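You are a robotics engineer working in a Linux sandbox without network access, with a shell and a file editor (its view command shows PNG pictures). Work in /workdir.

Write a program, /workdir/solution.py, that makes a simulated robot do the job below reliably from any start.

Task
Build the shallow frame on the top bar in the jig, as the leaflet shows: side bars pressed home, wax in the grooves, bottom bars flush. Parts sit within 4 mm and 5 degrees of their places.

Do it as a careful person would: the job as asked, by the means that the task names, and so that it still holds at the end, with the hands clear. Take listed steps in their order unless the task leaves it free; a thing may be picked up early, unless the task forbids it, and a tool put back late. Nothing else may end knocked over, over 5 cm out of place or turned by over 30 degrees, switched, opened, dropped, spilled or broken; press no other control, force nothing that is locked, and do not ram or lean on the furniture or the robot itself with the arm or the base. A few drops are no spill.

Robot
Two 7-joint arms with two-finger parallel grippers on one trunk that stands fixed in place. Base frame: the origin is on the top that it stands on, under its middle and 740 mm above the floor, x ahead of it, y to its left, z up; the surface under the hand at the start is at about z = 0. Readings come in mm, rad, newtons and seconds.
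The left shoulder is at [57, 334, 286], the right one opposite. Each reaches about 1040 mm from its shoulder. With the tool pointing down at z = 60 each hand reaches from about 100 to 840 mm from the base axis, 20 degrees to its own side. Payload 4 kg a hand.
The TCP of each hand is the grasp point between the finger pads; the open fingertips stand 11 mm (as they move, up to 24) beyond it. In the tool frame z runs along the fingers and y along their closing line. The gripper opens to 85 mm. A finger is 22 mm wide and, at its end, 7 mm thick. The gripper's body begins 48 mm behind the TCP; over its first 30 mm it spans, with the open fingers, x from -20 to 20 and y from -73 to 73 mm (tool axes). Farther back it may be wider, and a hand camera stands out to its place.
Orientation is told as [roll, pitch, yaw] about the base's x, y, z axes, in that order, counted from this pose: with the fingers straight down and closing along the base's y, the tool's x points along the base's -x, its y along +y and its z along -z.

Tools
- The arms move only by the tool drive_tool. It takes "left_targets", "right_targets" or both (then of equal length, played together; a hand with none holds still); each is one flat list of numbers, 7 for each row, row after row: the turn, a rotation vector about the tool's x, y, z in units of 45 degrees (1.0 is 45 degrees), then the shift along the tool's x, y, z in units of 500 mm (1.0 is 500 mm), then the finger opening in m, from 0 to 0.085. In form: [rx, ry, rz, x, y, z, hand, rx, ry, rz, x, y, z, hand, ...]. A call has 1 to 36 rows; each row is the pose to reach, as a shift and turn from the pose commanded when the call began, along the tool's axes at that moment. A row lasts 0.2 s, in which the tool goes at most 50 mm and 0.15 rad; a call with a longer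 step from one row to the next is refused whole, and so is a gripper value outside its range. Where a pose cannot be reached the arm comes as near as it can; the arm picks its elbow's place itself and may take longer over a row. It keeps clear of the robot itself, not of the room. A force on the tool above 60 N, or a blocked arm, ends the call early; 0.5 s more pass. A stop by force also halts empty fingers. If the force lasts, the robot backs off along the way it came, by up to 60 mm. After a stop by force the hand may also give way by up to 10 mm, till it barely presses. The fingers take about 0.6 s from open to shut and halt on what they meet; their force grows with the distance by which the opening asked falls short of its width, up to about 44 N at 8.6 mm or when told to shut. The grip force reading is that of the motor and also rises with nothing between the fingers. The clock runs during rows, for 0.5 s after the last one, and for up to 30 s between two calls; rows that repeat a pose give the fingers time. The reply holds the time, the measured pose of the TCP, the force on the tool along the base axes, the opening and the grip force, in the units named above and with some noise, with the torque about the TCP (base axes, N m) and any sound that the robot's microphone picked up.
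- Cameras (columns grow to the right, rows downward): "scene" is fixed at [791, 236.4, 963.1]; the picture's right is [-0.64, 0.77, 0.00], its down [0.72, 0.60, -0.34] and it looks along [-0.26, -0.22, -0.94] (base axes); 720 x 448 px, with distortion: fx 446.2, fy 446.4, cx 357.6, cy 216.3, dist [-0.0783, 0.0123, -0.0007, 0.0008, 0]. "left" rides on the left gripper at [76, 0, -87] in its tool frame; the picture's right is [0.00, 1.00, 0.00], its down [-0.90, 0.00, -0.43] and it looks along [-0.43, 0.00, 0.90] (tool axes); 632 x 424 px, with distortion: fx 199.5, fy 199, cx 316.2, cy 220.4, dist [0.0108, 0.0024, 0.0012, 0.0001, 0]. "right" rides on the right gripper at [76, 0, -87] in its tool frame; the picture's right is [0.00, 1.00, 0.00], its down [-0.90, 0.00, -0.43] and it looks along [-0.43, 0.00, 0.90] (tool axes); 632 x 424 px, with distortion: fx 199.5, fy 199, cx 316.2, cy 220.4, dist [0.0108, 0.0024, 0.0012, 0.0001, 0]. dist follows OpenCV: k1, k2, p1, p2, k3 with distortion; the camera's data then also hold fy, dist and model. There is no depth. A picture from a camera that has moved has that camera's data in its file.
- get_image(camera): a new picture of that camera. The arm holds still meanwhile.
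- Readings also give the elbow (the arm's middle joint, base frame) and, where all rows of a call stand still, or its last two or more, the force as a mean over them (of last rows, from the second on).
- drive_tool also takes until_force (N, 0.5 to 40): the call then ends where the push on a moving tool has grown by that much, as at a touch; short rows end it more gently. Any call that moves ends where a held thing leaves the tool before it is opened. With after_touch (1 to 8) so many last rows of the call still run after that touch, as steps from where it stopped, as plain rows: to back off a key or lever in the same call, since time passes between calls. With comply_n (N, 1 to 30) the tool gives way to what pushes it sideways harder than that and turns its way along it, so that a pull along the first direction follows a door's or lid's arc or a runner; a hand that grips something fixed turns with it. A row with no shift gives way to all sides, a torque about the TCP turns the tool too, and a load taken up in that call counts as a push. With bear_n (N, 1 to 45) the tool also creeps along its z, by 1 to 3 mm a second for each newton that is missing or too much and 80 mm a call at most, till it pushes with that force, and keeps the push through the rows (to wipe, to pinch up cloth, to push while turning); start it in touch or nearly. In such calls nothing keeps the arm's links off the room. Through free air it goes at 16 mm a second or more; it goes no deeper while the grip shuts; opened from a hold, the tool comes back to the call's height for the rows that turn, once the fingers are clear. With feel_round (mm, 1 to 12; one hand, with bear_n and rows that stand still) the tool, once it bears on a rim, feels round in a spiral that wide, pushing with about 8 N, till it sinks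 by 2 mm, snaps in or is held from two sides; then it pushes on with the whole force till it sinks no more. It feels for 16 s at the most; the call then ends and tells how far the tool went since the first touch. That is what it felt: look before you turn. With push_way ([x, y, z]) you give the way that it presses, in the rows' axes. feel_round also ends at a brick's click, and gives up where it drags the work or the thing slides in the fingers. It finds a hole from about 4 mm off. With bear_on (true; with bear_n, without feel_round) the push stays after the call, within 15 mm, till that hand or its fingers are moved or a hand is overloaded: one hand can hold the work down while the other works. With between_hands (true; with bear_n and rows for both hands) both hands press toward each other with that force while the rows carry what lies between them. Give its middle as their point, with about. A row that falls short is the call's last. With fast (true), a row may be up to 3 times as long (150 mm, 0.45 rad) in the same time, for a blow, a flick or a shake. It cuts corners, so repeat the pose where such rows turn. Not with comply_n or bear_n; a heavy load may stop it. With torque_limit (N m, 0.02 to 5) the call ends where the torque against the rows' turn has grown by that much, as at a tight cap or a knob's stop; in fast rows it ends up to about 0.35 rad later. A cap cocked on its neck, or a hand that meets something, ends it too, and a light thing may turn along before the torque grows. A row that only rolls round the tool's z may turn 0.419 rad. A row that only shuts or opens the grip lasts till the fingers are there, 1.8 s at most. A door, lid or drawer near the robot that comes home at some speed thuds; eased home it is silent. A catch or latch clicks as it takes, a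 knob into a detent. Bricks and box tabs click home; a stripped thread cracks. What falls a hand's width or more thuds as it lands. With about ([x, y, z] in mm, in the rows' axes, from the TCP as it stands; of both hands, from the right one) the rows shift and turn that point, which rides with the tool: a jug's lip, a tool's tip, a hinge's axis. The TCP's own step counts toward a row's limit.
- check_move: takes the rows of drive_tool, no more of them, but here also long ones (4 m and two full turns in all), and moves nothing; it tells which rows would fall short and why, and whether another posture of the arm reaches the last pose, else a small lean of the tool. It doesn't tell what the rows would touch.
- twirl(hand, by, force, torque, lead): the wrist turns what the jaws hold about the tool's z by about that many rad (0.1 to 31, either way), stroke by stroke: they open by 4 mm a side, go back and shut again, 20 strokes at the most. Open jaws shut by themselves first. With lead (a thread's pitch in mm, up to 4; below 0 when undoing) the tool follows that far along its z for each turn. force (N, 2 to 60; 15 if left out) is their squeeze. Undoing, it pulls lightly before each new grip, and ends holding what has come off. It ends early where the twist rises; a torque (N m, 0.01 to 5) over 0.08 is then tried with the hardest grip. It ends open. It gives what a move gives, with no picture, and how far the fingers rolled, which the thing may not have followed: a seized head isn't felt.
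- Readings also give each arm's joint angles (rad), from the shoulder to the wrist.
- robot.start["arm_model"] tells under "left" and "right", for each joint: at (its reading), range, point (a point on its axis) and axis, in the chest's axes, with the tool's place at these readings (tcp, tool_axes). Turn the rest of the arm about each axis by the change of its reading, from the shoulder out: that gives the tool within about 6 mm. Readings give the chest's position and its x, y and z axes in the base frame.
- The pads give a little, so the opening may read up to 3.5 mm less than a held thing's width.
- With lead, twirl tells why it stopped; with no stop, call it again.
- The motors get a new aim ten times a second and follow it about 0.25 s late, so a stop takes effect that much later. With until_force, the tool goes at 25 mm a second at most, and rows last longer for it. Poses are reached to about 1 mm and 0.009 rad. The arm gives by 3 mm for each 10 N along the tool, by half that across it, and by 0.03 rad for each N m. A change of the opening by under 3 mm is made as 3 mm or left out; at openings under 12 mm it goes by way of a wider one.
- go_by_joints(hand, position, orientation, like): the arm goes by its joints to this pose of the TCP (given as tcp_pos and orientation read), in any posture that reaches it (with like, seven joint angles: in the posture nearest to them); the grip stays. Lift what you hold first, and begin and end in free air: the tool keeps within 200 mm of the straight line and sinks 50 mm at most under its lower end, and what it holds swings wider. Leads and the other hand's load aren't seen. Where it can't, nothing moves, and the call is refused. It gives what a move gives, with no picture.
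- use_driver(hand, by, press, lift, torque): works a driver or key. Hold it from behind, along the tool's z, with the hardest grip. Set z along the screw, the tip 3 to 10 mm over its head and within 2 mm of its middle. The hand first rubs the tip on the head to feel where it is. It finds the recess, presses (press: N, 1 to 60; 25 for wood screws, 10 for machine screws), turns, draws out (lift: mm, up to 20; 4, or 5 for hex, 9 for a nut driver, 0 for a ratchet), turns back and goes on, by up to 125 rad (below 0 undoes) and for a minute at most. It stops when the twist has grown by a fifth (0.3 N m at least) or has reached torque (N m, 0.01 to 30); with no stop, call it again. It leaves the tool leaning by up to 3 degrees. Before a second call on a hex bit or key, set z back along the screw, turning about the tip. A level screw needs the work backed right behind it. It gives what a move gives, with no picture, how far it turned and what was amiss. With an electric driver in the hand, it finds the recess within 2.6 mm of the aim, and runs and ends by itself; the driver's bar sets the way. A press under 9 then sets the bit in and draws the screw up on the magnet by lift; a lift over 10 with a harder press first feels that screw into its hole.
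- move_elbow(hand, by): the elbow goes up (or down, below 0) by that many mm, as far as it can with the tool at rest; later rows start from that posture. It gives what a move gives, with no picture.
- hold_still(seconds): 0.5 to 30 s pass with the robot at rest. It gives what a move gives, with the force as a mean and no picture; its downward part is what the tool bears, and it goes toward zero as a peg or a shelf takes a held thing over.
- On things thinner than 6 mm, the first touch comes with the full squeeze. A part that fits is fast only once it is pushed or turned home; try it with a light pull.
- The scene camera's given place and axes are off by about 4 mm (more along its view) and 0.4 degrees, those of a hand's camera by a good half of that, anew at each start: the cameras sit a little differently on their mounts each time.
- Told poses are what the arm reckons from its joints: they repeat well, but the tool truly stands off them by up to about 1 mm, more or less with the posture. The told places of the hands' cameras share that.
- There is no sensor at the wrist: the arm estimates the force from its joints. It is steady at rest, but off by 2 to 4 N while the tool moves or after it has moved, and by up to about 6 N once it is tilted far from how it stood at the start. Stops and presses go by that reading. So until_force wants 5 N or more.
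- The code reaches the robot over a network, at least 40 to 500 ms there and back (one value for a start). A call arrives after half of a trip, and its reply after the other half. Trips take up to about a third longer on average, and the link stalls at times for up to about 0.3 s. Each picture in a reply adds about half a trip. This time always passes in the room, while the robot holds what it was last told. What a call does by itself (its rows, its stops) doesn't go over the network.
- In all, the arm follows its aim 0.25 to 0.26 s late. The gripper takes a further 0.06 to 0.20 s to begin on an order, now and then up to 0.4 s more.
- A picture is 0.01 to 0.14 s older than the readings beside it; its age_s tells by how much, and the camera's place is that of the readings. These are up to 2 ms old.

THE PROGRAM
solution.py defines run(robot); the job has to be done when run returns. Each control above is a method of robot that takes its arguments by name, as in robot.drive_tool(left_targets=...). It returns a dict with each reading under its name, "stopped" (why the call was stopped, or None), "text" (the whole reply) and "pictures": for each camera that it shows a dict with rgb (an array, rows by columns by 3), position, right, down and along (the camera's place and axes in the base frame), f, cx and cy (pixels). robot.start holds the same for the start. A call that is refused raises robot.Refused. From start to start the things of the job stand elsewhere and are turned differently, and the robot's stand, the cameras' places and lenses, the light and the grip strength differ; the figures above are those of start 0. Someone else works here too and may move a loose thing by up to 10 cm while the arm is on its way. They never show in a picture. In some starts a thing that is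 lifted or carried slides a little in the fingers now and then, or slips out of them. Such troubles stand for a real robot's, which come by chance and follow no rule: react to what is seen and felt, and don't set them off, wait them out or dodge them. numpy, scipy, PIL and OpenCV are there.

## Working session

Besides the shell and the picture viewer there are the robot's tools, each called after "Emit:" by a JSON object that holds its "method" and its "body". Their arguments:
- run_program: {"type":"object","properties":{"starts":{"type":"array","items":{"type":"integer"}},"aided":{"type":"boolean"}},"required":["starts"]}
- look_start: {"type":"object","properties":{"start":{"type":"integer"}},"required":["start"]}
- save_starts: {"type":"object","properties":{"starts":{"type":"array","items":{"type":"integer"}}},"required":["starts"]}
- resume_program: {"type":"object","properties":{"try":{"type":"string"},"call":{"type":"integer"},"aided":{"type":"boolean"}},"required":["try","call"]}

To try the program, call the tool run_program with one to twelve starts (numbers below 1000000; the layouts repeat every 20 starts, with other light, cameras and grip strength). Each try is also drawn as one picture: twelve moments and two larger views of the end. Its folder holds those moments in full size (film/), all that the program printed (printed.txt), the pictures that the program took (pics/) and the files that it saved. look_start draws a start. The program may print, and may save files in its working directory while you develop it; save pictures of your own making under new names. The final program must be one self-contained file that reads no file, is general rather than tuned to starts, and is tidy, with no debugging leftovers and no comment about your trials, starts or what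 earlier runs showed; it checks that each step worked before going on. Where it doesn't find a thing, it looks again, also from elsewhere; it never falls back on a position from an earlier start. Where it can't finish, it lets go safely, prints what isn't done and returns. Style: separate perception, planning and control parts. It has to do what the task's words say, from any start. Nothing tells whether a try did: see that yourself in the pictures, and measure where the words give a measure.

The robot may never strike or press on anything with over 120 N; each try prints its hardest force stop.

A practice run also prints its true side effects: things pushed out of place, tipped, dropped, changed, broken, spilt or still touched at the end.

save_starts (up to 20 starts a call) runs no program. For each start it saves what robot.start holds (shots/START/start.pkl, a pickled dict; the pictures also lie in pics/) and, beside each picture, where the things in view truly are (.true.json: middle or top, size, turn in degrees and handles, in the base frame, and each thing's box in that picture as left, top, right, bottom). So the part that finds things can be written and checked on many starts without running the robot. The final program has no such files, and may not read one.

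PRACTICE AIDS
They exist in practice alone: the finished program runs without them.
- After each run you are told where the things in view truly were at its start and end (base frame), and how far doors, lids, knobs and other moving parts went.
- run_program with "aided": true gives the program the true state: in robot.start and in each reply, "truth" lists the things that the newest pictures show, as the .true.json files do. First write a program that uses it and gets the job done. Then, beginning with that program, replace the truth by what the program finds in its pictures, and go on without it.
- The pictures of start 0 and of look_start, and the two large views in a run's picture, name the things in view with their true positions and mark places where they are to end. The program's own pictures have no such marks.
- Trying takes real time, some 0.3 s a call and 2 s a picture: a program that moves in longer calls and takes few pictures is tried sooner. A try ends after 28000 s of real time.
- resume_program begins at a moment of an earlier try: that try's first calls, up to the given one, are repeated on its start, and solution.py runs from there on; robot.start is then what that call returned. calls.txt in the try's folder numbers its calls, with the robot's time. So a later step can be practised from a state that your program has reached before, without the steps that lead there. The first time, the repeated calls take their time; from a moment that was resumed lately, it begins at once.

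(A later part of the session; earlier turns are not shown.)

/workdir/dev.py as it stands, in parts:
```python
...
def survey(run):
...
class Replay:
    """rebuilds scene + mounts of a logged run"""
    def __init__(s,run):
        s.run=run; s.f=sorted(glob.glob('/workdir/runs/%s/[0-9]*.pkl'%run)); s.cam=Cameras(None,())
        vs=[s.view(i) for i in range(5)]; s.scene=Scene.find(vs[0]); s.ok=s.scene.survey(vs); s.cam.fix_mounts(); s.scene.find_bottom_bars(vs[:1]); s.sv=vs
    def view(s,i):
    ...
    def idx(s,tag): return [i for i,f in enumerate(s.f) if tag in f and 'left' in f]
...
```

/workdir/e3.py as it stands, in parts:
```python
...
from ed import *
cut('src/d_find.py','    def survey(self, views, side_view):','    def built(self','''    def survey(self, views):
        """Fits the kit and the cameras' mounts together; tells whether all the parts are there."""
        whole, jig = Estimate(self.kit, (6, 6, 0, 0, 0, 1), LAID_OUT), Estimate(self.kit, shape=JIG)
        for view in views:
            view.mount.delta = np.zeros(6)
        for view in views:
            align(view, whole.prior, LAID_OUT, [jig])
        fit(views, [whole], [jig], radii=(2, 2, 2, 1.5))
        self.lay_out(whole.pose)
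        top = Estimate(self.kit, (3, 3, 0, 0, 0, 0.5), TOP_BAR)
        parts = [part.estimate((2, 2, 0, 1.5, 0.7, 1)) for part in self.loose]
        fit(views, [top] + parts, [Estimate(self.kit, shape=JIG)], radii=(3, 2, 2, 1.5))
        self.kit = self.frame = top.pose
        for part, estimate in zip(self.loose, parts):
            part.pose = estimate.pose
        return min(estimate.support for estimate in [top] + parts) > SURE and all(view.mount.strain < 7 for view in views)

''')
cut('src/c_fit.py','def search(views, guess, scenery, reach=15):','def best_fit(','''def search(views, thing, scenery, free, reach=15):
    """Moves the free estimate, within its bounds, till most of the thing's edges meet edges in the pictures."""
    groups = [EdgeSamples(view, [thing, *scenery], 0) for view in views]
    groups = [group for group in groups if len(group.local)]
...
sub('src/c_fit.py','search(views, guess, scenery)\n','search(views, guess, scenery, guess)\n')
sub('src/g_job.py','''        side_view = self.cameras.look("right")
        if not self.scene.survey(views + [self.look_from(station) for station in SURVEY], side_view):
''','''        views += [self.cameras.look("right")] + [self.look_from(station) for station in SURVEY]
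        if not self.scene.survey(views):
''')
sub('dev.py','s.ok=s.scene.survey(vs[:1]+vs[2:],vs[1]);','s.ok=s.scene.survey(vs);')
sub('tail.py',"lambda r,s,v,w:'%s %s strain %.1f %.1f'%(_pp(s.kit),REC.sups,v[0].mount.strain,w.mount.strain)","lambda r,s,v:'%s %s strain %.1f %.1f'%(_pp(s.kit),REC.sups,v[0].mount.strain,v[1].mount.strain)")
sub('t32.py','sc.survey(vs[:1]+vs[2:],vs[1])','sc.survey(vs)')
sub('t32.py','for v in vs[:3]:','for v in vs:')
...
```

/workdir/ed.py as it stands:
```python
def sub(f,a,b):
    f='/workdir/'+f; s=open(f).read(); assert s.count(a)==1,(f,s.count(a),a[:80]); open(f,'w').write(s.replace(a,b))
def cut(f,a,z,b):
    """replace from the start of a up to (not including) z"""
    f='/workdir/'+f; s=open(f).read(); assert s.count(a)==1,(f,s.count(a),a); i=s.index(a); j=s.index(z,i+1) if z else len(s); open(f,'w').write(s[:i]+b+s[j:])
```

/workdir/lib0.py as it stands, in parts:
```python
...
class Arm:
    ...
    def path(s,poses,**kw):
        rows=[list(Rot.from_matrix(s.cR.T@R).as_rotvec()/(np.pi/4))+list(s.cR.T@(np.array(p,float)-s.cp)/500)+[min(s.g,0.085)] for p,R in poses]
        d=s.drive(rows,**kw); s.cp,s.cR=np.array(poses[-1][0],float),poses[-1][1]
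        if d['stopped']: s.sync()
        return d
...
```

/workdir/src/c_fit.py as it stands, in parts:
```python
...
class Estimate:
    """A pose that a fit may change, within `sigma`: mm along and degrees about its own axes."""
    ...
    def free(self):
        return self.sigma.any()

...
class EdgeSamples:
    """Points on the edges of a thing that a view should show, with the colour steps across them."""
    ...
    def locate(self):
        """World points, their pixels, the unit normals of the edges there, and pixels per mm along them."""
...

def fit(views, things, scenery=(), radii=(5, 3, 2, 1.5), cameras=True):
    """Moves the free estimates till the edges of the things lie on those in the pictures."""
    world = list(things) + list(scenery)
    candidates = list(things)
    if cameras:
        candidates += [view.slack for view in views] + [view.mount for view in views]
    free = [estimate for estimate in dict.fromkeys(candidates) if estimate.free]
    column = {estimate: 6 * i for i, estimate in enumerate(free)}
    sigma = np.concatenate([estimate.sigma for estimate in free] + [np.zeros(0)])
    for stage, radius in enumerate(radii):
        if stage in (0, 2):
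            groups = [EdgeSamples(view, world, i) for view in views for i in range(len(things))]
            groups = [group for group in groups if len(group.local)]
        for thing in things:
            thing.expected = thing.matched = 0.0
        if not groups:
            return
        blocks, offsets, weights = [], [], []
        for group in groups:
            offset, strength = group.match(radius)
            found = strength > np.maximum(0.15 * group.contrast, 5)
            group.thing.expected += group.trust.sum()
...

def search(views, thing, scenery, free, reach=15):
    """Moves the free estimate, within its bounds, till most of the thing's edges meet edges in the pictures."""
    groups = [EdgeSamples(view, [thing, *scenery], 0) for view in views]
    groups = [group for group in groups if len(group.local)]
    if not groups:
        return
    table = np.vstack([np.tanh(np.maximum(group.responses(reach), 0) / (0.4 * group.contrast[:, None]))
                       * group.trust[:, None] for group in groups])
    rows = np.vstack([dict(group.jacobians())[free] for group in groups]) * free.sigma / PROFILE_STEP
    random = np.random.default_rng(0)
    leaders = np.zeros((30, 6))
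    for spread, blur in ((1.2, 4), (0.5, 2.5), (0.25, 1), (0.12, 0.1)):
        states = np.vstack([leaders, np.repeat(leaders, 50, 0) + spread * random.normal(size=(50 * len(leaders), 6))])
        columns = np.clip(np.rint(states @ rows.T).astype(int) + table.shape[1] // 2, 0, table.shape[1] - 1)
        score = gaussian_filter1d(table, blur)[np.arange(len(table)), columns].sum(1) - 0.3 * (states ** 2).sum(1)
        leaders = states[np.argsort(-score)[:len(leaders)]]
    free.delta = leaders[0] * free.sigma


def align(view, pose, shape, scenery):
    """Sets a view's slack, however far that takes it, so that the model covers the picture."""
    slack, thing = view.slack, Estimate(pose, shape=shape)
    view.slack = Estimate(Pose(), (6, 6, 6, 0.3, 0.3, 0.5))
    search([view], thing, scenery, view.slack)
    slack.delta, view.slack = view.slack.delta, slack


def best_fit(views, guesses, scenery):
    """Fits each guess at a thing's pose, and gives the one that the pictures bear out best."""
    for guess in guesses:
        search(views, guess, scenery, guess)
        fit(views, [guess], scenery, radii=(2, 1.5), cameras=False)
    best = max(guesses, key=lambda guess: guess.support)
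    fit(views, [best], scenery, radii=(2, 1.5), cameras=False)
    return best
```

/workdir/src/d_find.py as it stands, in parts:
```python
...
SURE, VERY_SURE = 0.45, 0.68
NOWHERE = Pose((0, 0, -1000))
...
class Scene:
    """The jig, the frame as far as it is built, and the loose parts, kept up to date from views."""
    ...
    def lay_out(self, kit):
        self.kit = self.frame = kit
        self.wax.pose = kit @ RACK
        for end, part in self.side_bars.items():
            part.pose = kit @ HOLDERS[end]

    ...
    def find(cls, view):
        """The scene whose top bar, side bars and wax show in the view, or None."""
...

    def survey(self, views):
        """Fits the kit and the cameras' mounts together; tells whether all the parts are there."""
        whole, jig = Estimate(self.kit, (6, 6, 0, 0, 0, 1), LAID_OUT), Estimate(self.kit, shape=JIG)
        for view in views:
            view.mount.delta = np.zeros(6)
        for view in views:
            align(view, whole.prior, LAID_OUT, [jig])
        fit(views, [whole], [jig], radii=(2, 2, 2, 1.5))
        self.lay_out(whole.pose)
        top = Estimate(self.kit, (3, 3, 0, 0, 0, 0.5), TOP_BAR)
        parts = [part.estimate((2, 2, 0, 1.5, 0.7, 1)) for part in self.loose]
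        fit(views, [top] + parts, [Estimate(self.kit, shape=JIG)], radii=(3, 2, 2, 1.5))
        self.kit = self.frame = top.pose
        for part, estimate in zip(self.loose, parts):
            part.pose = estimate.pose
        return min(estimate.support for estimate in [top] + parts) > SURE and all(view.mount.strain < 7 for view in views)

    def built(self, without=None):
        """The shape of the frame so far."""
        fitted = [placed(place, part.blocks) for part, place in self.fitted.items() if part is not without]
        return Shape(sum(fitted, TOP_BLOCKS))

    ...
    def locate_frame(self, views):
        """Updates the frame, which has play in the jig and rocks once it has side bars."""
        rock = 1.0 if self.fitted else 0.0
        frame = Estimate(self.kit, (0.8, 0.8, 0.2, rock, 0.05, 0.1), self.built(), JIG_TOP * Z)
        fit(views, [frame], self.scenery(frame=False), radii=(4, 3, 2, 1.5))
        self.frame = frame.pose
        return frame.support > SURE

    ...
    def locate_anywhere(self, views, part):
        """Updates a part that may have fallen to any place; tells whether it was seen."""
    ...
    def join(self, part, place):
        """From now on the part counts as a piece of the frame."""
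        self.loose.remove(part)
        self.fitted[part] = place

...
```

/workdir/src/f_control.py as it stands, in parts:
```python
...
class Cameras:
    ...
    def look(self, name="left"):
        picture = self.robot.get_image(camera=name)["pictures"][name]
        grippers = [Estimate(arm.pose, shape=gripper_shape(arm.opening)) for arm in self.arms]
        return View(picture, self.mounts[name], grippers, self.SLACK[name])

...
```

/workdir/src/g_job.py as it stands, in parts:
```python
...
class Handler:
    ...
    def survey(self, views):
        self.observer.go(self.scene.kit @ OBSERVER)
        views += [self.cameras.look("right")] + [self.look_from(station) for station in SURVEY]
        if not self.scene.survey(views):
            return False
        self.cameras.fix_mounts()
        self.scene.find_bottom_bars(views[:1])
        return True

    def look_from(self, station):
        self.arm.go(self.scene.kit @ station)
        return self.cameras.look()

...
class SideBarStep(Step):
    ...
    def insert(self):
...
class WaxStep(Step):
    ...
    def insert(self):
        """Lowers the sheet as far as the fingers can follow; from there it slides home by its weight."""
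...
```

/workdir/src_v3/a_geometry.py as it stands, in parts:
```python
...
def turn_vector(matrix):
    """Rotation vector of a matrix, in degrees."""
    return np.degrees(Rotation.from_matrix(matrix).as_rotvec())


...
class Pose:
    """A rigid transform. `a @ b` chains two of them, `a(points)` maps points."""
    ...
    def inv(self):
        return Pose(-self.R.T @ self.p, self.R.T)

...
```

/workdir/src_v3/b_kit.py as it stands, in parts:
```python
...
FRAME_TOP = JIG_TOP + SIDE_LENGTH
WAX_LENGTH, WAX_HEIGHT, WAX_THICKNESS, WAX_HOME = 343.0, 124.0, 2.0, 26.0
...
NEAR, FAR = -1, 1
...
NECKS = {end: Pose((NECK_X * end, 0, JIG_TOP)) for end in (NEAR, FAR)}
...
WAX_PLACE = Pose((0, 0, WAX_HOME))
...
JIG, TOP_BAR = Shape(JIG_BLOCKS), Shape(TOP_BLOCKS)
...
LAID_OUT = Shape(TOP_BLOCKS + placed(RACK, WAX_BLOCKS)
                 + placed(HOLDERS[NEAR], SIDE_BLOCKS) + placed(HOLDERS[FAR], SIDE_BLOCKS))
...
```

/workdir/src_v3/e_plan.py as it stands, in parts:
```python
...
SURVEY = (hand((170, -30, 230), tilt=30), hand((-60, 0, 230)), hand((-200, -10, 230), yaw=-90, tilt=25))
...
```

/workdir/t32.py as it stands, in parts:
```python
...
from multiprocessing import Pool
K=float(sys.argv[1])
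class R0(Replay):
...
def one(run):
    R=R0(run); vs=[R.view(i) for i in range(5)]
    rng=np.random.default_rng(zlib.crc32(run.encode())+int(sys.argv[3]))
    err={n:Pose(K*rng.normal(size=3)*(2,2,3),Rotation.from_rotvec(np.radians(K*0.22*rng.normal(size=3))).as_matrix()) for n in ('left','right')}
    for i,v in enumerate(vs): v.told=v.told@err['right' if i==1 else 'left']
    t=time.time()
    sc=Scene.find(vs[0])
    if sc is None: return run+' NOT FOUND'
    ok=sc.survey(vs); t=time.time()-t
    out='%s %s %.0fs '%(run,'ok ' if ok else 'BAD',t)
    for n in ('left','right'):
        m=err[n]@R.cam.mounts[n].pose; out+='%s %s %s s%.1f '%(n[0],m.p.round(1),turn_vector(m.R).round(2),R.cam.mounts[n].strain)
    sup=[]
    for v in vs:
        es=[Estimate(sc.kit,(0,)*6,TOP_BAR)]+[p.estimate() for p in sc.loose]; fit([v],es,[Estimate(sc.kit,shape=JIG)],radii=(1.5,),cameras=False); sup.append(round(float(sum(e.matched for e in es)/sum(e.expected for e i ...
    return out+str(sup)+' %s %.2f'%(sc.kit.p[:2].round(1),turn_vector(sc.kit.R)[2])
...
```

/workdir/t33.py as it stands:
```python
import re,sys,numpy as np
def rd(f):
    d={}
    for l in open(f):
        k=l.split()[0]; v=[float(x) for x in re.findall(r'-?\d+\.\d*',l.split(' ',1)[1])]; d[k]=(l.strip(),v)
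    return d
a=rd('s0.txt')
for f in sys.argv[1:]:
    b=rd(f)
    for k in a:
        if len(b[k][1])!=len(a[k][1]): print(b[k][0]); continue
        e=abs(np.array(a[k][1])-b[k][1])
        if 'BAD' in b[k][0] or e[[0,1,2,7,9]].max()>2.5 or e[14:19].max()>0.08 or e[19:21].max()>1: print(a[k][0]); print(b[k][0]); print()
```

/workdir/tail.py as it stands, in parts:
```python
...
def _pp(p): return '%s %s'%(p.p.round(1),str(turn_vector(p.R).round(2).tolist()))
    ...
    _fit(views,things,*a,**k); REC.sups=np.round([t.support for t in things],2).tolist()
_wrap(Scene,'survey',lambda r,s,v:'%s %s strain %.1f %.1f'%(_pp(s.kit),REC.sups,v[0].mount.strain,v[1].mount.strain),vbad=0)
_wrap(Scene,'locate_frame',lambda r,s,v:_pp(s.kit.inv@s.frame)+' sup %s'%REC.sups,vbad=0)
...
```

View /workdir/v/a.png

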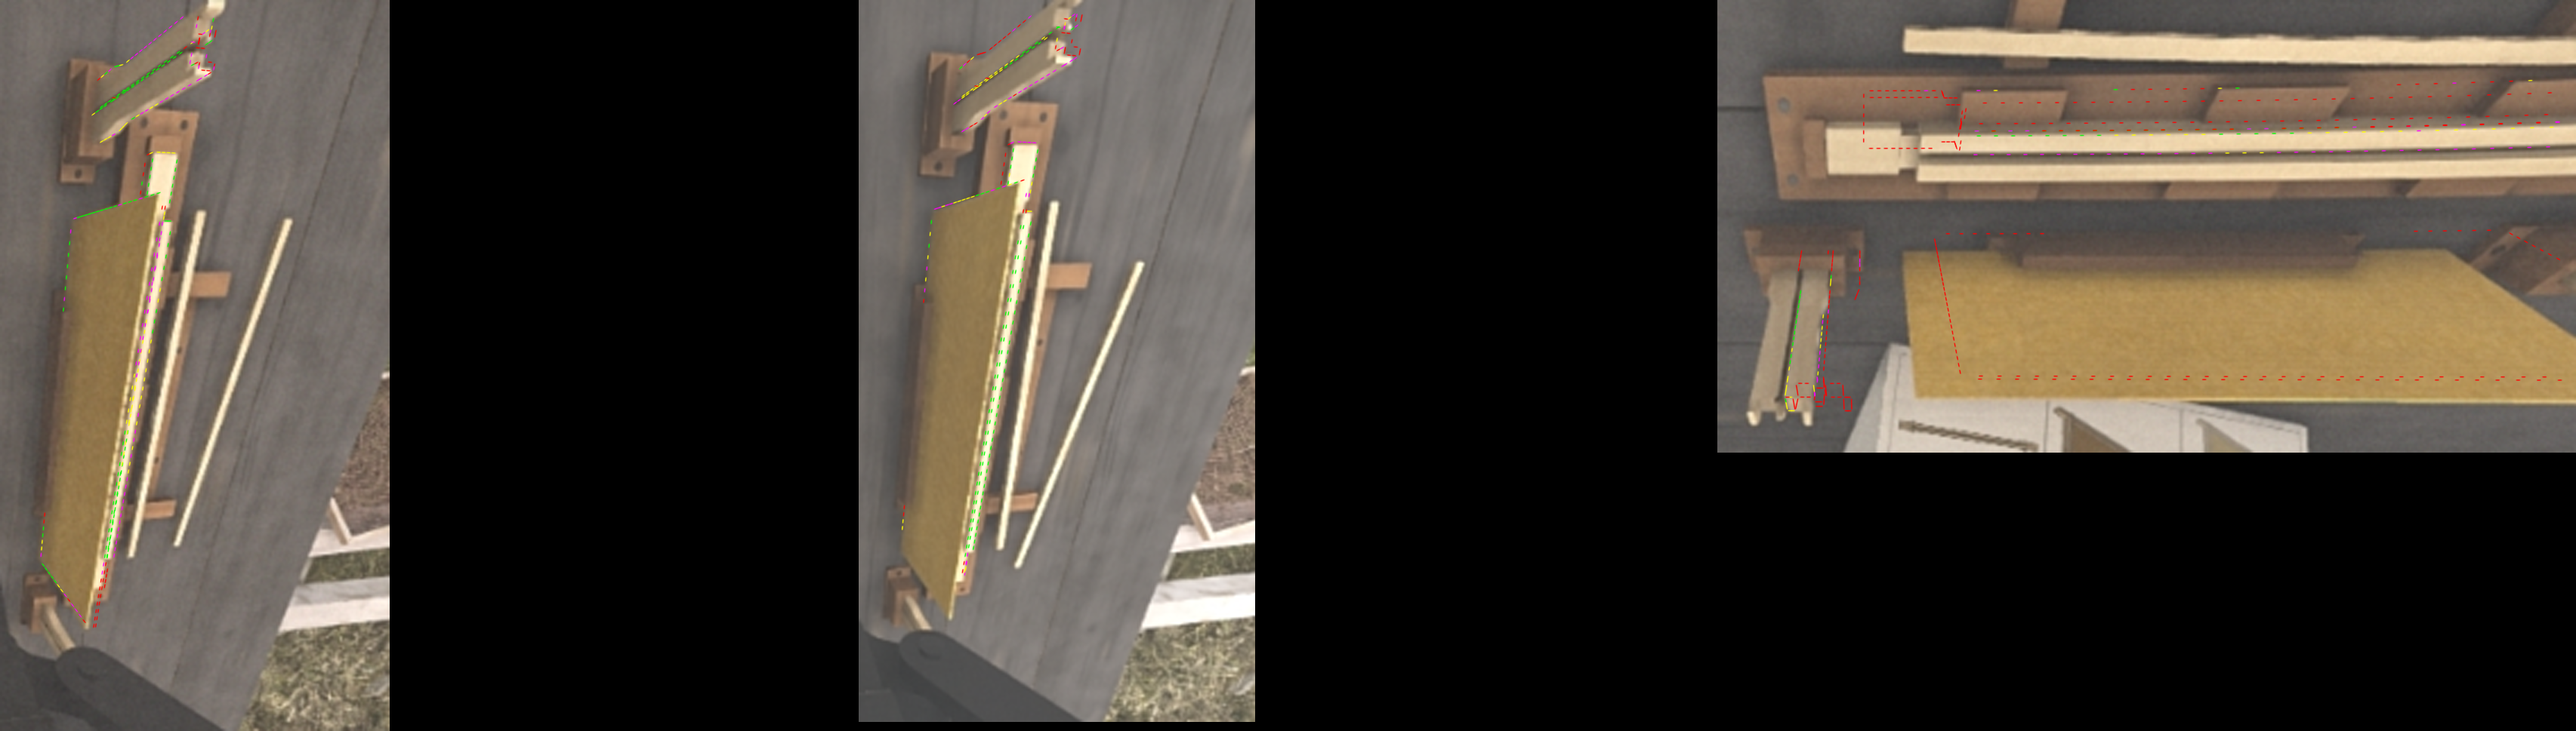

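```bash
cd /workdir && cat > e4.py <<'EOF'
import sys; sys.path.insert(0,'/workdir')
from ed import *
cut('src/d_find.py','    def survey(self, views):','    def built(self','''    def survey(self, views, side_view):
        """Fits the kit and the cameras' mounts together; tells whether all the parts are there."""
        whole, jig = Estimate(self.kit, (6, 6, 0, 0, 0, 1), LAID_OUT), Estimate(self.kit, shape=JIG)
        mounts = views[0].mount, side_view.mount
        for mount in mounts:
            mount.delta = np.zeros(6)
        for view in views:
            align(view, whole, [jig])
        fit(views, [whole], [jig], radii=(2, 2, 2, 1.5))
        self.lay_out(whole.pose)
        jig = Estimate(self.kit, shape=JIG)
        search([side_view], whole, [jig], side_view.mount)
        top = Estimate(self.kit, (3, 3, 0, 0, 0, 0.5), TOP_BAR)
        parts = [part.estimate((2, 2, 0, 1.5, 0.7, 1)) for part in self.loose]
        fit(views + [side_view], [top] + parts, [jig], radii=(2, 2, 2, 1.5))
        self.kit = self.frame = top.pose
        for part, estimate in zip(self.loose, parts):
            part.pose = estimate.pose
        return all(estimate.support > SURE for estimate in [top] + parts) and all(mount.strain < 6 for mount in mounts)

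''')
cut('src/c_fit.py','def align(view, pose, shape, scenery):','def best_fit(','''def align(view, thing, scenery):
    """Sets a view's slack, however far that takes it, so that the model of the thing covers its picture."""
    slack, view.slack = view.slack, Estimate(Pose(), (6, 6, 6, 0.3, 0.3, 0.5))
    search([view], thing, scenery, view.slack, reach=24)
    slack.delta, view.slack = view.slack.delta, slack


''')
sub('src/g_job.py','''        views += [self.cameras.look("right")] + [self.look_from(station) for station in SURVEY]
        if not self.scene.survey(views):
''','''        side_view = self.cameras.look("right")
        if not self.scene.survey(views + [self.look_from(station) for station in SURVEY], side_view):
''')
sub('dev.py','s.ok=s.scene.survey(vs);','s.ok=s.scene.survey(vs[:1]+vs[2:],vs[1]);')
sub('tail.py',"lambda r,s,v:'%s %s strain %.1f %.1f'%(_pp(s.kit),REC.sups,v[0].mount.strain,v[1].mount.strain)","lambda r,s,v,w:'%s %s strain %.1f %.1f'%(_pp(s.kit),REC.sups,v[0].mount.strain,w.mount.strain)")
sub('t32.py','sc.survey(vs)','sc.survey(vs[:1]+vs[2:],vs[1])')
EOF
python e4.py; cp s0.txt s0_old.txt; OMP_NUM_THREADS=1 python t32.py 0 '03[1256]' 0 > s0.txt; python t33.py s0_old.txt; echo ----; for s in 1 2 3 4 5; do OMP_NUM_THREADS=1 python t32.py 1.5 '03[1256]' $s > s$s.txt; done; python t33.py s[1-5].txt
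```

```text
----
031_start18 ok  2s l [ 1.6 -2.   2.3] [-0.28 -0.18 -0.19] s2.0 r [2.9 1.4 2. ] [-0.06 -0.14  0.1 ] s1.8 [0.95, 0.89, 0.9, 0.96, 0.85] [529.8  33.3] -0.03
031_start18 BAD 2s l [ 2.  -2.5  2.5] [-0.33 -0.24 -0.16] s4.0 r [-9.8 -0.3 16. ] [0.69 1.65 0.98] s7.7 [0.95, 0.68, 0.9, 0.95, 0.85] [529.8  33.5] -0.08

032_start48 ok  1s l [2.7 1.2 1.7] [ 0.13  0.02 -0.02] s1.6 r [ 0.8  0.5 -5.1] [-0.14  0.12 -0.08] s1.9 [0.92, 0.83, 0.87, 0.97, 0.87] [580.1  31.3] 0.02
032_start48 BAD 1s l [3.  0.9 1.9] [ 0.12 -0.02 -0.01] s3.8 r [-9.  -5.5  9.9] [0.22 1.69 0.75] s7.6 [0.91, 0.6, 0.87, 0.97, 0.87] [580.   31.4] -0.01

035_start42 ok  2s l [ 2.8  1.9 -0.8] [ 0.06  0.09 -0.09] s1.8 r [ 2.8 -2.3 -0.6] [ 0.04 -0.11 -0.01] s1.9 [0.93, 0.89, 0.89, 0.97, 0.85] [579.3  32.2] -0.06
035_start42 BAD 2s l [ 2.8  1.5 -0.5] [ 0.03  0.04 -0.01] s4.0 r [-7.1 -5.4 13.8] [0.66 1.46 0.69] s6.8 [0.94, 0.66, 0.89, 0.95, 0.85] [579.1  32.2] -0.15

036_start150 ok  2s l [ 1.8 -0.6 -1.2] [-0.07  0.06 -0.52] s2.1 r [ 1.2 -0.3 -0.8] [ 0.26 -0.13  0.21] s1.4 [0.92, 0.82, 0.9, 0.97, 0.91] [580.3  31.6] -0.11
036_start150 BAD 2s l [ 1.9  0.1 -0.8] [-0.04  0.12 -0.61] s7.7 r [ 1.8 -1.3 -0.1] [ 0.12 -0.13  0.16] s2.4 [0.92, 0.83, 0.89, 0.97, 0.91] [580.8  31.8] -0.00

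035_start40 ok  1s l [ 2.2 -0.3 -1.6] [0.12 0.18 0.08] s1.5 r [ 1.7  2.1 -2.7] [-0.16 -0.1   0.24] s1.9 [0.95, 0.86, 0.91, 0.98, 0.82] [580.7  32. ] 0.07
035_start40 ok  1s l [ 2.3 -0.7 -1.4] [0.06 0.21 0.06] s3.6 r [-10.2  -0.7  10.9] [0.32 1.67 0.95] s5.3 [0.95, 0.65, 0.91, 0.98, 0.82] [580.9  32.3] 0.11

035_start42 ok  2s l [ 2.8  1.9 -0.8] [ 0.06  0.09 -0.09] s1.8 r [ 2.8 -2.3 -0.6] [ 0.04 -0.11 -0.01] s1.9 [0.93, 0.89, 0.89, 0.97, 0.85] [579.3  32.2] -0.06
035_start42 BAD 2s l [ 3.3  1.5 -0.6] [ 0.02  0.06 -0.07] s2.0 r [-6.4 -6.6 13. ] [0.45 1.38 0.7 ] s7.7 [0.94, 0.66, 0.9, 0.95, 0.85] [579.3  32.7] -0.08

035_start45 ok  2s l [2.8 0.6 2.8] [ 0.05 -0.1   0.03] s1.8 r [1.5 0.  0.1] [-0.12 -0.07  0.08] s0.9 [0.9, 0.81, 0.89, 0.95, 0.81] [580.5  32.3] 0.06
035_start45 BAD 2s l [3.4 0.2 2.9] [-0.   -0.12 -0.03] s4.0 r [-10.2  -0.    8.3] [0.32 1.3  0.9 ] s8.7 [0.9, 0.56, 0.9, 0.96, 0.81] [580.7  32.6] 0.09

036_start147 ok  2s l [ 2.1 -0.6 -4.8] [-0.11  0.11 -0.01] s2.0 r [ 3.4  1.  -0.1] [-0.31 -0.29 -0.11] s2.3 [0.89, 0.89, 0.91, 0.95, 0.83] [580.5  30.8] -0.05
036_start147 ok  2s l [ 2.3 -1.  -4.4] [-0.15  0.11  0.  ] s3.4 r [-4.3 -2.2 15. ] [0.35 1.12 0.4 ] s4.8 [0.89, 0.67, 0.9, 0.94, 0.82] [580.6  31. ] -0.05

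031_start3 ok  1s l [0.5 2.7 1.8] [-0.12 -0.25 -0.23] s1.9 r [ 1.3 -2.2  0.9] [0.24 0.09 0.02] s1.6 [0.94, 0.83, 0.9, 0.97, 0.91] [578.6  31.7] -0.04
031_start3 BAD 2s l [0.6 2.1 2.4] [-0.12 -0.24 -0.24] s4.8 r [-9.7 -1.8 12.7] [1.02 1.6  0.7 ] s9.1 [0.92, 0.61, 0.85, 0.95, 0.9] [578.5  31.8] -0.03

032_start40 ok  1s l [ 2.2 -0.1 -1.6] [0.15 0.17 0.1 ] s1.5 r [ 2.6  2.  -3.2] [-0.22 -0.21  0.18] s2.3 [0.95, 0.87, 0.92, 0.97, 0.84] [580.9  32. ] 0.06
032_start40 BAD 2s l [ 2.5 -0.8 -1.3] [0.08 0.17 0.07] s3.5 r [-8.2  0.6 10.6] [0.49 1.4  0.86] s9.1 [0.95, 0.67, 0.92, 0.97, 0.84] [580.9  32.4] 0.09

035_start40 ok  1s l [ 2.2 -0.3 -1.6] [0.12 0.18 0.08] s1.5 r [ 1.7  2.1 -2.7] [-0.16 -0.1   0.24] s1.9 [0.95, 0.86, 0.91, 0.98, 0.82] [580.7  32. ] 0.07
035_start40 BAD 2s l [ 2.8 -1.  -1.2] [0.05 0.16 0.07] s1.4 r [-15.4  -6.  -12.9] [0.12 1.29 0.9 ] s8.1 [0.95, 0.35, 0.92, 0.98, 0.82] [581.   32.6] 0.07

036_start149 ok  1s l [ 1.1  0.5 -0.2] [-0.28  0.36 -0.02] s1.6 r [ 1.8 -2.  -1. ] [-0.17  0.13  0.29] s1.8 [0.92, 0.87, 0.91, 0.96, 0.91] [580.   32.1] -0.03
036_start149 BAD 1s l [ 1.5  0.3 -0.1] [-0.31  0.37 -0.08] s4.4 r [-7.8 -2.7 11.6] [0.49 1.63 0.77] s8.8 [0.92, 0.67, 0.91, 0.96, 0.91] [580.1  32.5] 0.02

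031_start34 ok  1s l [-0.1 -0.5  1.4] [0.03 0.05 0.15] s0.7 r [ 2.9  0.5 -4.5] [-0.09  0.04 -0.27] s2.3 [0.96, 0.84, 0.91, 0.96, 0.91] [479.5  32.4] 0.04
031_start34 BAD 2s l [ 0.4 -1.2  1.6] [-0.03 -0.02  0.16] s1.9 r [-8.5 -3.9 11.2] [0.56 1.67 0.81] s7.6 [0.96, 0.57, 0.92, 0.96, 0.91] [479.5  32.6] -0.01

032_start40 ok  1s l [ 2.2 -0.1 -1.6] [0.15 0.17 0.1 ] s1.5 r [ 2.6  2.  -3.2] [-0.22 -0.21  0.18] s2.3 [0.95, 0.87, 0.92, 0.97, 0.84] [580.9  32. ] 0.06
032_start40 BAD 2s l [ 2.1 -0.7 -1.1] [0.08 0.15 0.12] s5.3 r [-9.2 -0.3  9.8] [0.34 1.4  0.99] s8.4 [0.95, 0.66, 0.92, 0.97, 0.84] [581.   31.8] 0.03

035_start42 ok  2s l [ 2.8  1.9 -0.8] [ 0.06  0.09 -0.09] s1.8 r [ 2.8 -2.3 -0.6] [ 0.04 -0.11 -0.01] s1.9 [0.93, 0.89, 0.89, 0.97, 0.85] [579.3  32.2] -0.06
035_start42 BAD 2s l [ 3.   1.2 -0.6] [-0.    0.05 -0.04] s2.2 r [-7.4 -4.5 12.1] [0.62 1.41 0.67] s8.1 [0.93, 0.67, 0.9, 0.95, 0.85] [579.2  32.4] -0.12

036_start141 ok  1s l [0.6 0.3 3.4] [ 0.24 -0.22 -0.11] s1.6 r [0.9 0.4 4.9] [ 0.1  -0.17 -0.23] s2.0 [0.94, 0.85, 0.91, 0.97, 0.9] [580.3  31.9] 0.04
036_start141 ok  1s l [0.5 0.1 3.3] [ 0.21 -0.22 -0.08] s4.2 r [0.5 0.2 4.5] [ 0.08 -0.16 -0.17] s4.7 [0.9, 0.84, 0.83, 0.98, 0.9] [580.2  31.8] 0.01

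036_start145 ok  1s l [ 2.9  0.8 -5.1] [-0.09  0.27  0.03] s2.5 r [ 0.2 -0.9 -1.2] [-0.17 -0.23 -0.02] s1.1 [0.9, 0.77, 0.85, 0.96, 0.8] [580.   31.7] -0.03
036_start145 ok  1s l [ 3.   1.3 -5. ] [-0.06  0.31  0.01] s4.2 r [ 0.2 -0.4 -1. ] [-0.17 -0.2  -0.06] s2.2 [0.92, 0.77, 0.94, 0.96, 0.8] [580.3  31.9] 0.02

031_start18 ok  2s l [ 1.6 -2.   2.3] [-0.28 -0.18 -0.19] s2.0 r [2.9 1.4 2. ] [-0.06 -0.14  0.1 ] s1.8 [0.95, 0.89, 0.9, 0.96, 0.85] [529.8  33.3] -0.03
031_start18 BAD 1s l [ 2.3 -1.9  2.2] [-0.26 -0.25 -0.16] s6.4 r [ 3.3 -0.3  2. ] [-0.23 -0.16  0.22] s2.3 [0.94, 0.89, 0.9, 0.96, 0.85] [529.9  33.6] -0.08

032_start48 ok  1s l [2.7 1.2 1.7] [ 0.13  0.02 -0.02] s1.6 r [ 0.8  0.5 -5.1] [-0.14  0.12 -0.08] s1.9 [0.92, 0.83, 0.87, 0.97, 0.87] [580.1  31.3] 0.02
032_start48 BAD 1s l [3.2 1.  2.3] [ 0.11  0.04 -0.11] s2.2 r [-8.8 -2.2 10.6] [0.52 1.75 0.53] s8.6 [0.91, 0.61, 0.87, 0.97, 0.87] [580.4  31.7] 0.10

035_start42 ok  2s l [ 2.8  1.9 -0.8] [ 0.06  0.09 -0.09] s1.8 r [ 2.8 -2.3 -0.6] [ 0.04 -0.11 -0.01] s1.9 [0.93, 0.89, 0.89, 0.97, 0.85] [579.3  32.2] -0.06
035_start42 BAD 2s l [ 2.8  1.2 -0.5] [-0.03  0.09 -0.06] s3.4 r [-8.1 -2.6 11.8] [0.75 1.46 0.58] s9.2 [0.93, 0.66, 0.9, 0.96, 0.85] [579.2  32.3] -0.08

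036_start145 ok  1s l [ 2.9  0.8 -5.1] [-0.09  0.27  0.03] s2.5 r [ 0.2 -0.9 -1.2] [-0.17 -0.23 -0.02] s1.1 [0.9, 0.77, 0.85, 0.96, 0.8] [580.   31.7] -0.03
036_start145 ok  1s l [ 3.1  1.  -5. ] [-0.1   0.32 -0.01] s4.3 r [ 1.5 -0.9 -1. ] [-0.19 -0.33 -0.08] s4.1 [0.92, 0.77, 0.94, 0.96, 0.8] [580.4  32.1] 0.04

036_start149 ok  1s l [ 1.1  0.5 -0.2] [-0.28  0.36 -0.02] s1.6 r [ 1.8 -2.  -1. ] [-0.17  0.13  0.29] s1.8 [0.92, 0.87, 0.91, 0.96, 0.91] [580.   32.1] -0.03
036_start149 BAD 1s l [ 1.6  0.1 -0.1] [-0.31  0.3   0.01] s3.4 r [-8.7 -2.5 10.2] [0.43 1.61 0.88] s8.3 [0.92, 0.68, 0.91, 0.96, 0.9] [580.   32.4] -0.09
```

```bash
cd /workdir && cat > t35.py <<'EOF'
exec(open('t32.py').read().split('def one')[0].replace('K=float(sys.argv[1])','K=1.5'))
_s=search;_f=fit
def search(views,thing,scenery,free,reach=15):
    _s(views,thing,scenery,free,reach)
    if free is R.cam.mounts['right']:
        m=err['right']@free.pose; print('   search',m.p,turn_vector(m.R),'told err',err['right'].p,turn_vector(err['right'].R))
def fit(views,things,scenery=(),radii=(5,3,2,1.5),cameras=True):
    if len(views)==5:
        for r in radii:
            _f(views,things,scenery,(r,),cameras); m=err['right']@R.cam.mounts['right'].pose; print('   fit',m.p,turn_vector(m.R),'wax',things[1].delta[:3],np.degrees(things[1].delta[3:]))
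    else: _f(views,things,scenery,radii,cameras)
for run,seed in (('031_start18',1),('032_start48',1),('035_start42',1),('035_start42',2),('032_start40',3)):
    R=R0(run); vs=[R.view(i) for i in range(5)]
    rng=np.random.default_rng(zlib.crc32(run.encode())+seed)
    err={n:Pose(K*rng.normal(size=3)*(2,2,3),Rotation.from_rotvec(np.radians(K*0.22*rng.normal(size=3))).as_matrix()) for n in ('left','right')}
    for i,v in enumerate(vs): v.told=v.told@err['right' if i==1 else 'left']
    print(run); sc=Scene.find(vs[0]); sc.survey(vs[:1]+vs[2:],vs[1])
EOF
python t35.py
```

```text
031_start18
   search [-3.59  0.38  8.38] [0.08 0.6  0.5 ] told err [-4.87 -0.12  6.39] [ 0.15 -0.05  0.15]
   fit [-9.69 -0.21 14.21] [0.59 1.49 1.02] wax [-0.56  0.5   0.  ] [0.91 0.26 0.06]
   fit [-9.83 -0.45 15.82] [0.66 1.63 0.99] wax [-0.42  0.72  0.  ] [1.   0.19 0.07]
   fit [-9.79 -0.43 16.07] [0.68 1.64 0.98] wax [-0.39  0.7   0.  ] [1.01 0.18 0.07]
   fit [-9.88 -0.38 15.91] [0.68 1.65 0.98] wax [-0.39  0.71  0.  ] [1.01 0.17 0.07]
032_start48
   search [-2.75 -4.38  2.87] [-0.28  0.72  0.14] told err [-0.91 -4.42  6.08] [-0.15 -0.13  0.36]
   fit [-9.67 -4.7   7.99] [0.17 1.66 0.76] wax [-0.72  0.87  0.  ] [1.05 0.24 0.03]
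   fit [-8.89 -5.71 10.17] [0.23 1.69 0.76] wax [-0.58  1.01  0.  ] [1.19 0.16 0.05]
   fit [-9.47 -4.98  9.51] [0.27 1.74 0.76] wax [-0.64  1.03  0.  ] [1.19 0.15 0.03]
   fit [-8.9  -5.43 10.13] [0.27 1.69 0.75] wax [-0.61  1.02  0.  ] [1.19 0.16 0.03]
035_start42
   search [-1.13 -3.47  5.93] [0.23 0.43 0.19] told err [-0.69 -1.99  8.84] [ 0.49 -0.18  0.66]
   fit [-7.75 -4.33 10.66] [0.58 1.32 0.75] wax [-0.59  1.09  0.  ] [ 1.32  0.14 -0.  ]
   fit [-7.45 -4.42 12.47] [0.68 1.38 0.73] wax [-0.58  1.25  0.  ] [ 1.43  0.07 -0.02]
   fit [-7.9  -4.29 12.16] [0.66 1.43 0.73] wax [-0.54  1.23  0.  ] [ 1.42  0.05 -0.  ]
   fit [-7.36 -5.02 13.26] [0.67 1.44 0.71] wax [-0.52  1.24  0.  ] [ 1.42  0.06 -0.01]
035_start42
   search [ 0.33 -6.12  4.33] [-0.24  0.29  0.07] told err [ 1.7  -4.48  9.32] [-0.3  -0.21 -0.06]
   fit [-6.77 -5.78 10.12] [0.33 1.23 0.75] wax [-0.49  1.1   0.  ] [1.28 0.16 0.03]
   fit [-7.   -6.23 11.37] [0.37 1.33 0.77] wax [-0.44  1.26  0.  ] [1.41 0.08 0.03]
   fit [-6.85 -6.07 11.97] [0.42 1.35 0.74] wax [-0.43  1.26  0.  ] [1.4  0.08 0.02]
   fit [-6.5  -6.55 12.86] [0.44 1.37 0.71] wax [-0.43  1.25  0.  ] [1.4  0.08 0.02]
032_start40
   search [-1.61  2.03  2.7 ] [-0.3   0.41 -0.06] told err [-1.7   1.71  0.92] [-0.39 -0.19 -0.66]
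   fit [-8.63  0.91  8.17] [0.25 1.31 0.95] wax [-1.05  0.96  0.  ] [ 1.12  0.33 -0.18]
   fit [-7.77  0.7  10.73] [0.48 1.35 0.85] wax [-1.03  0.8   0.  ] [ 1.13  0.26 -0.15]
   fit [-8.34  0.79 10.47] [0.48 1.42 0.85] wax [-1.08  0.7   0.  ] [ 1.16  0.21 -0.14]
   fit [-8.22  0.62 10.63] [0.49 1.4  0.86] wax [-1.18  0.69  0.  ] [ 1.18  0.2  -0.15]
```

```bash
cd /workdir && cat > e5.py <<'EOF'
import sys; sys.path.insert(0,'/workdir')
from ed import *
cut('src/d_find.py','    def survey(self, views, side_view):','    def built(self','''    def survey(self, views, side_view):
        """Fits the kit and the cameras' mounts together; tells whether all the parts are there."""
        mounts = views[0].mount, side_view.mount
        for mount in mounts:
            mount.delta = np.zeros(6)
        whole, jig = Estimate(self.kit, (6, 6, 0, 0, 0, 1), LAID_OUT), Estimate(self.kit, shape=JIG)
        for view in views:
            align(view, whole, [jig])
        fit(views, [whole], [jig], radii=(2, 2, 2, 1.5))
        self.lay_out(whole.pose)
        top, jig = Estimate(self.kit, (3, 3, 0, 0, 0, 0.5), TOP_BAR), Estimate(self.kit, shape=JIG)
        things = [part.estimate((2, 2, 0, 1.5, 0.7, 1)) for part in self.loose] + [top]
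        fit(views, things, [jig], radii=(4, 3, 2, 1.5))
        search([side_view], things, [jig], side_view.mount)
        fit(views + [side_view], things, [jig], radii=(1.5,) * 4)
        self.kit = self.frame = top.pose
        for part, thing in zip(self.loose, things):
            part.pose = thing.pose
        return all(thing.support > SURE for thing in things) and all(mount.strain < 6 for mount in mounts)

''')
sub('src/c_fit.py','''def fit(views, things, scenery=(), radii=(5, 3, 2, 1.5), cameras=True):
    """Moves the free estimates till the edges of the things lie on those in the pictures."""
    world = list(things) + list(scenery)
''','''def visible_edges(views, things, scenery):
    """The edge samples of each thing in each view that shows some of it."""
    groups = [EdgeSamples(view, [*things, *scenery], i) for view in views for i in range(len(things))]
    return [group for group in groups if len(group.local)]


def fit(views, things, scenery, radii, cameras=True):
    """Moves the free estimates till the edges of the things lie on those in the pictures."""
''')
sub('src/c_fit.py','''            groups = [EdgeSamples(view, world, i) for view in views for i in range(len(things))]
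            groups = [group for group in groups if len(group.local)]
''','''            groups = visible_edges(views, things, scenery)
''')
sub('src/c_fit.py','''def search(views, thing, scenery, free, reach=15):
    """Moves the free estimate, within its bounds, till most of the thing's edges meet edges in the pictures."""
    groups = [EdgeSamples(view, [thing, *scenery], 0) for view in views]
    groups = [group for group in groups if len(group.local)]
''','''def search(views, things, scenery, free, reach=15):
    """Moves the free estimate, within its bounds, till most of the things' edges meet edges in the pictures."""
    groups = visible_edges(views, things, scenery)
''')
sub('src/c_fit.py','search([view], thing, scenery,','search([view], [thing], scenery,')
sub('src/c_fit.py','search(views, guess, scenery, guess)','search(views, [guess], scenery, guess)')
EOF
python e5.py; cp s0.txt s0_old.txt; OMP_NUM_THREADS=1 python t32.py 0 '03[1256]' 0 > s0.txt; python t33.py s0_old.txt; echo ----; for s in 1 2 3 4 5; do OMP_NUM_THREADS=1 python t32.py 1.5 '03[1256]' $s > s$s.txt; done; python t33.py s[1-5].txt
```

```text
----
036_start150 ok  2s l [ 1.6 -0.6 -1.2] [-0.08  0.08 -0.49] s1.9 r [ 2.6 -0.7 -1.2] [ 0.2  -0.29  0.11] s1.9 [0.92, 0.82, 0.9, 0.97, 0.91] [580.3  31.5] -0.12
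036_start150 BAD 2s l [ 1.7  0.  -0.9] [-0.06  0.14 -0.57] s7.6 r [ 3.3 -1.4 -0.6] [ 0.08 -0.31  0.04] s2.3 [0.92, 0.83, 0.89, 0.97, 0.91] [580.8  31.8] -0.02

036_start141 ok  2s l [0.6 0.3 3.4] [ 0.24 -0.22 -0.1 ] s1.6 r [1.4 0.5 4.7] [ 0.09 -0.23 -0.27] s2.1 [0.94, 0.84, 0.91, 0.97, 0.9] [580.3  31.9] 0.04
036_start141 ok  2s l [0.5 0.1 3.3] [ 0.21 -0.22 -0.08] s4.2 r [0.6 0.1 4.5] [ 0.06 -0.18 -0.17] s4.7 [0.9, 0.84, 0.83, 0.98, 0.9] [580.2  31.8] 0.01

036_start145 ok  2s l [ 2.9  0.8 -5.1] [-0.09  0.28  0.03] s2.5 r [ 0.2 -1.1 -1. ] [-0.16 -0.23  0.02] s1.1 [0.91, 0.77, 0.85, 0.96, 0.8] [580.1  31.7] -0.02
036_start145 ok  2s l [ 3.   1.3 -5. ] [-0.06  0.31  0.01] s4.2 r [ 0.9 -0.5 -1.1] [-0.15 -0.32 -0.09] s2.2 [0.92, 0.76, 0.94, 0.96, 0.81] [580.3  31.9] 0.02

031_start18 ok  2s l [ 1.6 -2.   2.3] [-0.28 -0.18 -0.19] s2.0 r [3.4 1.4 1.7] [-0.08 -0.22  0.05] s2.1 [0.94, 0.89, 0.9, 0.96, 0.85] [529.8  33.3] -0.03
031_start18 BAD 2s l [ 2.1 -2.   2.1] [-0.3  -0.24 -0.12] s6.4 r [ 5.  -0.5  1.5] [-0.24 -0.4   0.14] s1.9 [0.95, 0.9, 0.9, 0.96, 0.85] [529.9  33.5] -0.11

036_start145 ok  2s l [ 2.9  0.8 -5.1] [-0.09  0.28  0.03] s2.5 r [ 0.2 -1.1 -1. ] [-0.16 -0.23  0.02] s1.1 [0.91, 0.77, 0.85, 0.96, 0.8] [580.1  31.7] -0.02
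036_start145 ok  2s l [ 3.  1. -5.] [-0.1   0.33  0.01] s4.3 r [ 2.2 -1.  -1.3] [-0.22 -0.44 -0.13] s3.8 [0.92, 0.76, 0.94, 0.96, 0.81] [580.4  32. ] 0.03
```

```bash
cd /workdir && cat > t36.py <<'EOF'
exec(open('dev.py').read())
R=Replay('036_start142'); sc=R.scene
for e in (FAR,NEAR): sc.join(sc.side_bars[-e],NECKS[e])
_bf=best_fit
def best_fit(v,g,s):
    b=_bf(v,g,s); print('    sup %.2f exp %.0f'%(b.support,b.expected),(sc.frame.inv@b.pose).p,turn_vector((sc.frame.inv@b.pose).R)); return b
sc.wax.pose=sc.frame@WAX_PLACE
i=R.idx('home')[0]; vs=[R.view(i),R.view(i+1)]
print(sc.locate_frame(vs))
print(sc.locate(vs,sc.wax,[sc.frame @ Pose(height * Z) for height in np.arange(WAX_HOME, FRAME_TOP, 6)], (0.7, 0.3, 3, 0.1, 0.7, 0.05)))
for a in (21,27,46,52):
    vs=[R.view(k) for k in range(a,a+6)]; sc.wax.pose=NOWHERE
    print(a,sc.locate_anywhere(vs,sc.wax),[t for v in vs[:1] for t in v.truth if 'wax' in t['name']])
EOF
python t36.py
```

```text
True
    sup 0.98 exp 52 [ 0.09 -0.07 26.23] [ 0.02  0.13 -0.02]
True
    sup 0.84 exp 215 [-22.3  -49.97   1.15] [-20.81  -0.93   2.97]
21 True [{'name': 'wax foundation sheet', 'centre': [557.0, 4.0, 58.0], 'size': [343.0, 2.0, 124.0], 'yaw': -177.0, 'tilt': 21, 'foot_top_z': [0.0, 116.0]}]
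    sup 0.88 exp 215 [-25.45  -5.96 117.56] [ -4.78 176.08 -32.27]
27 True [{'name': 'wax foundation sheet', 'centre': [557.0, 4.0, 58.0], 'size': [343.0, 2.0, 124.0], 'yaw': -177.0, 'tilt': 21, 'foot_top_z': [0.0, 116.0]}]
    sup 0.80 exp 168 [10.75  1.31 27.39] [ 0.46 -0.13  0.23]
46 True [{'name': 'wax foundation sheet', 'centre': [580.0, 33.0, 88.0], 'size': [343.0, 2.0, 124.0], 'yaw': -180.0, 'tilt': 0, 'foot_top_z': [26.0, 150.0]}]
    sup 0.80 exp 188 [-10.01   0.85  27.09] [   0.08    0.48 -179.8 ]
52 True [{'name': 'wax foundation sheet', 'centre': [580.0, 33.0, 88.0], 'size': [343.0, 2.0, 124.0], 'yaw': -180.0, 'tilt': 0, 'foot_top_z': [26.0, 150.0]}]
```

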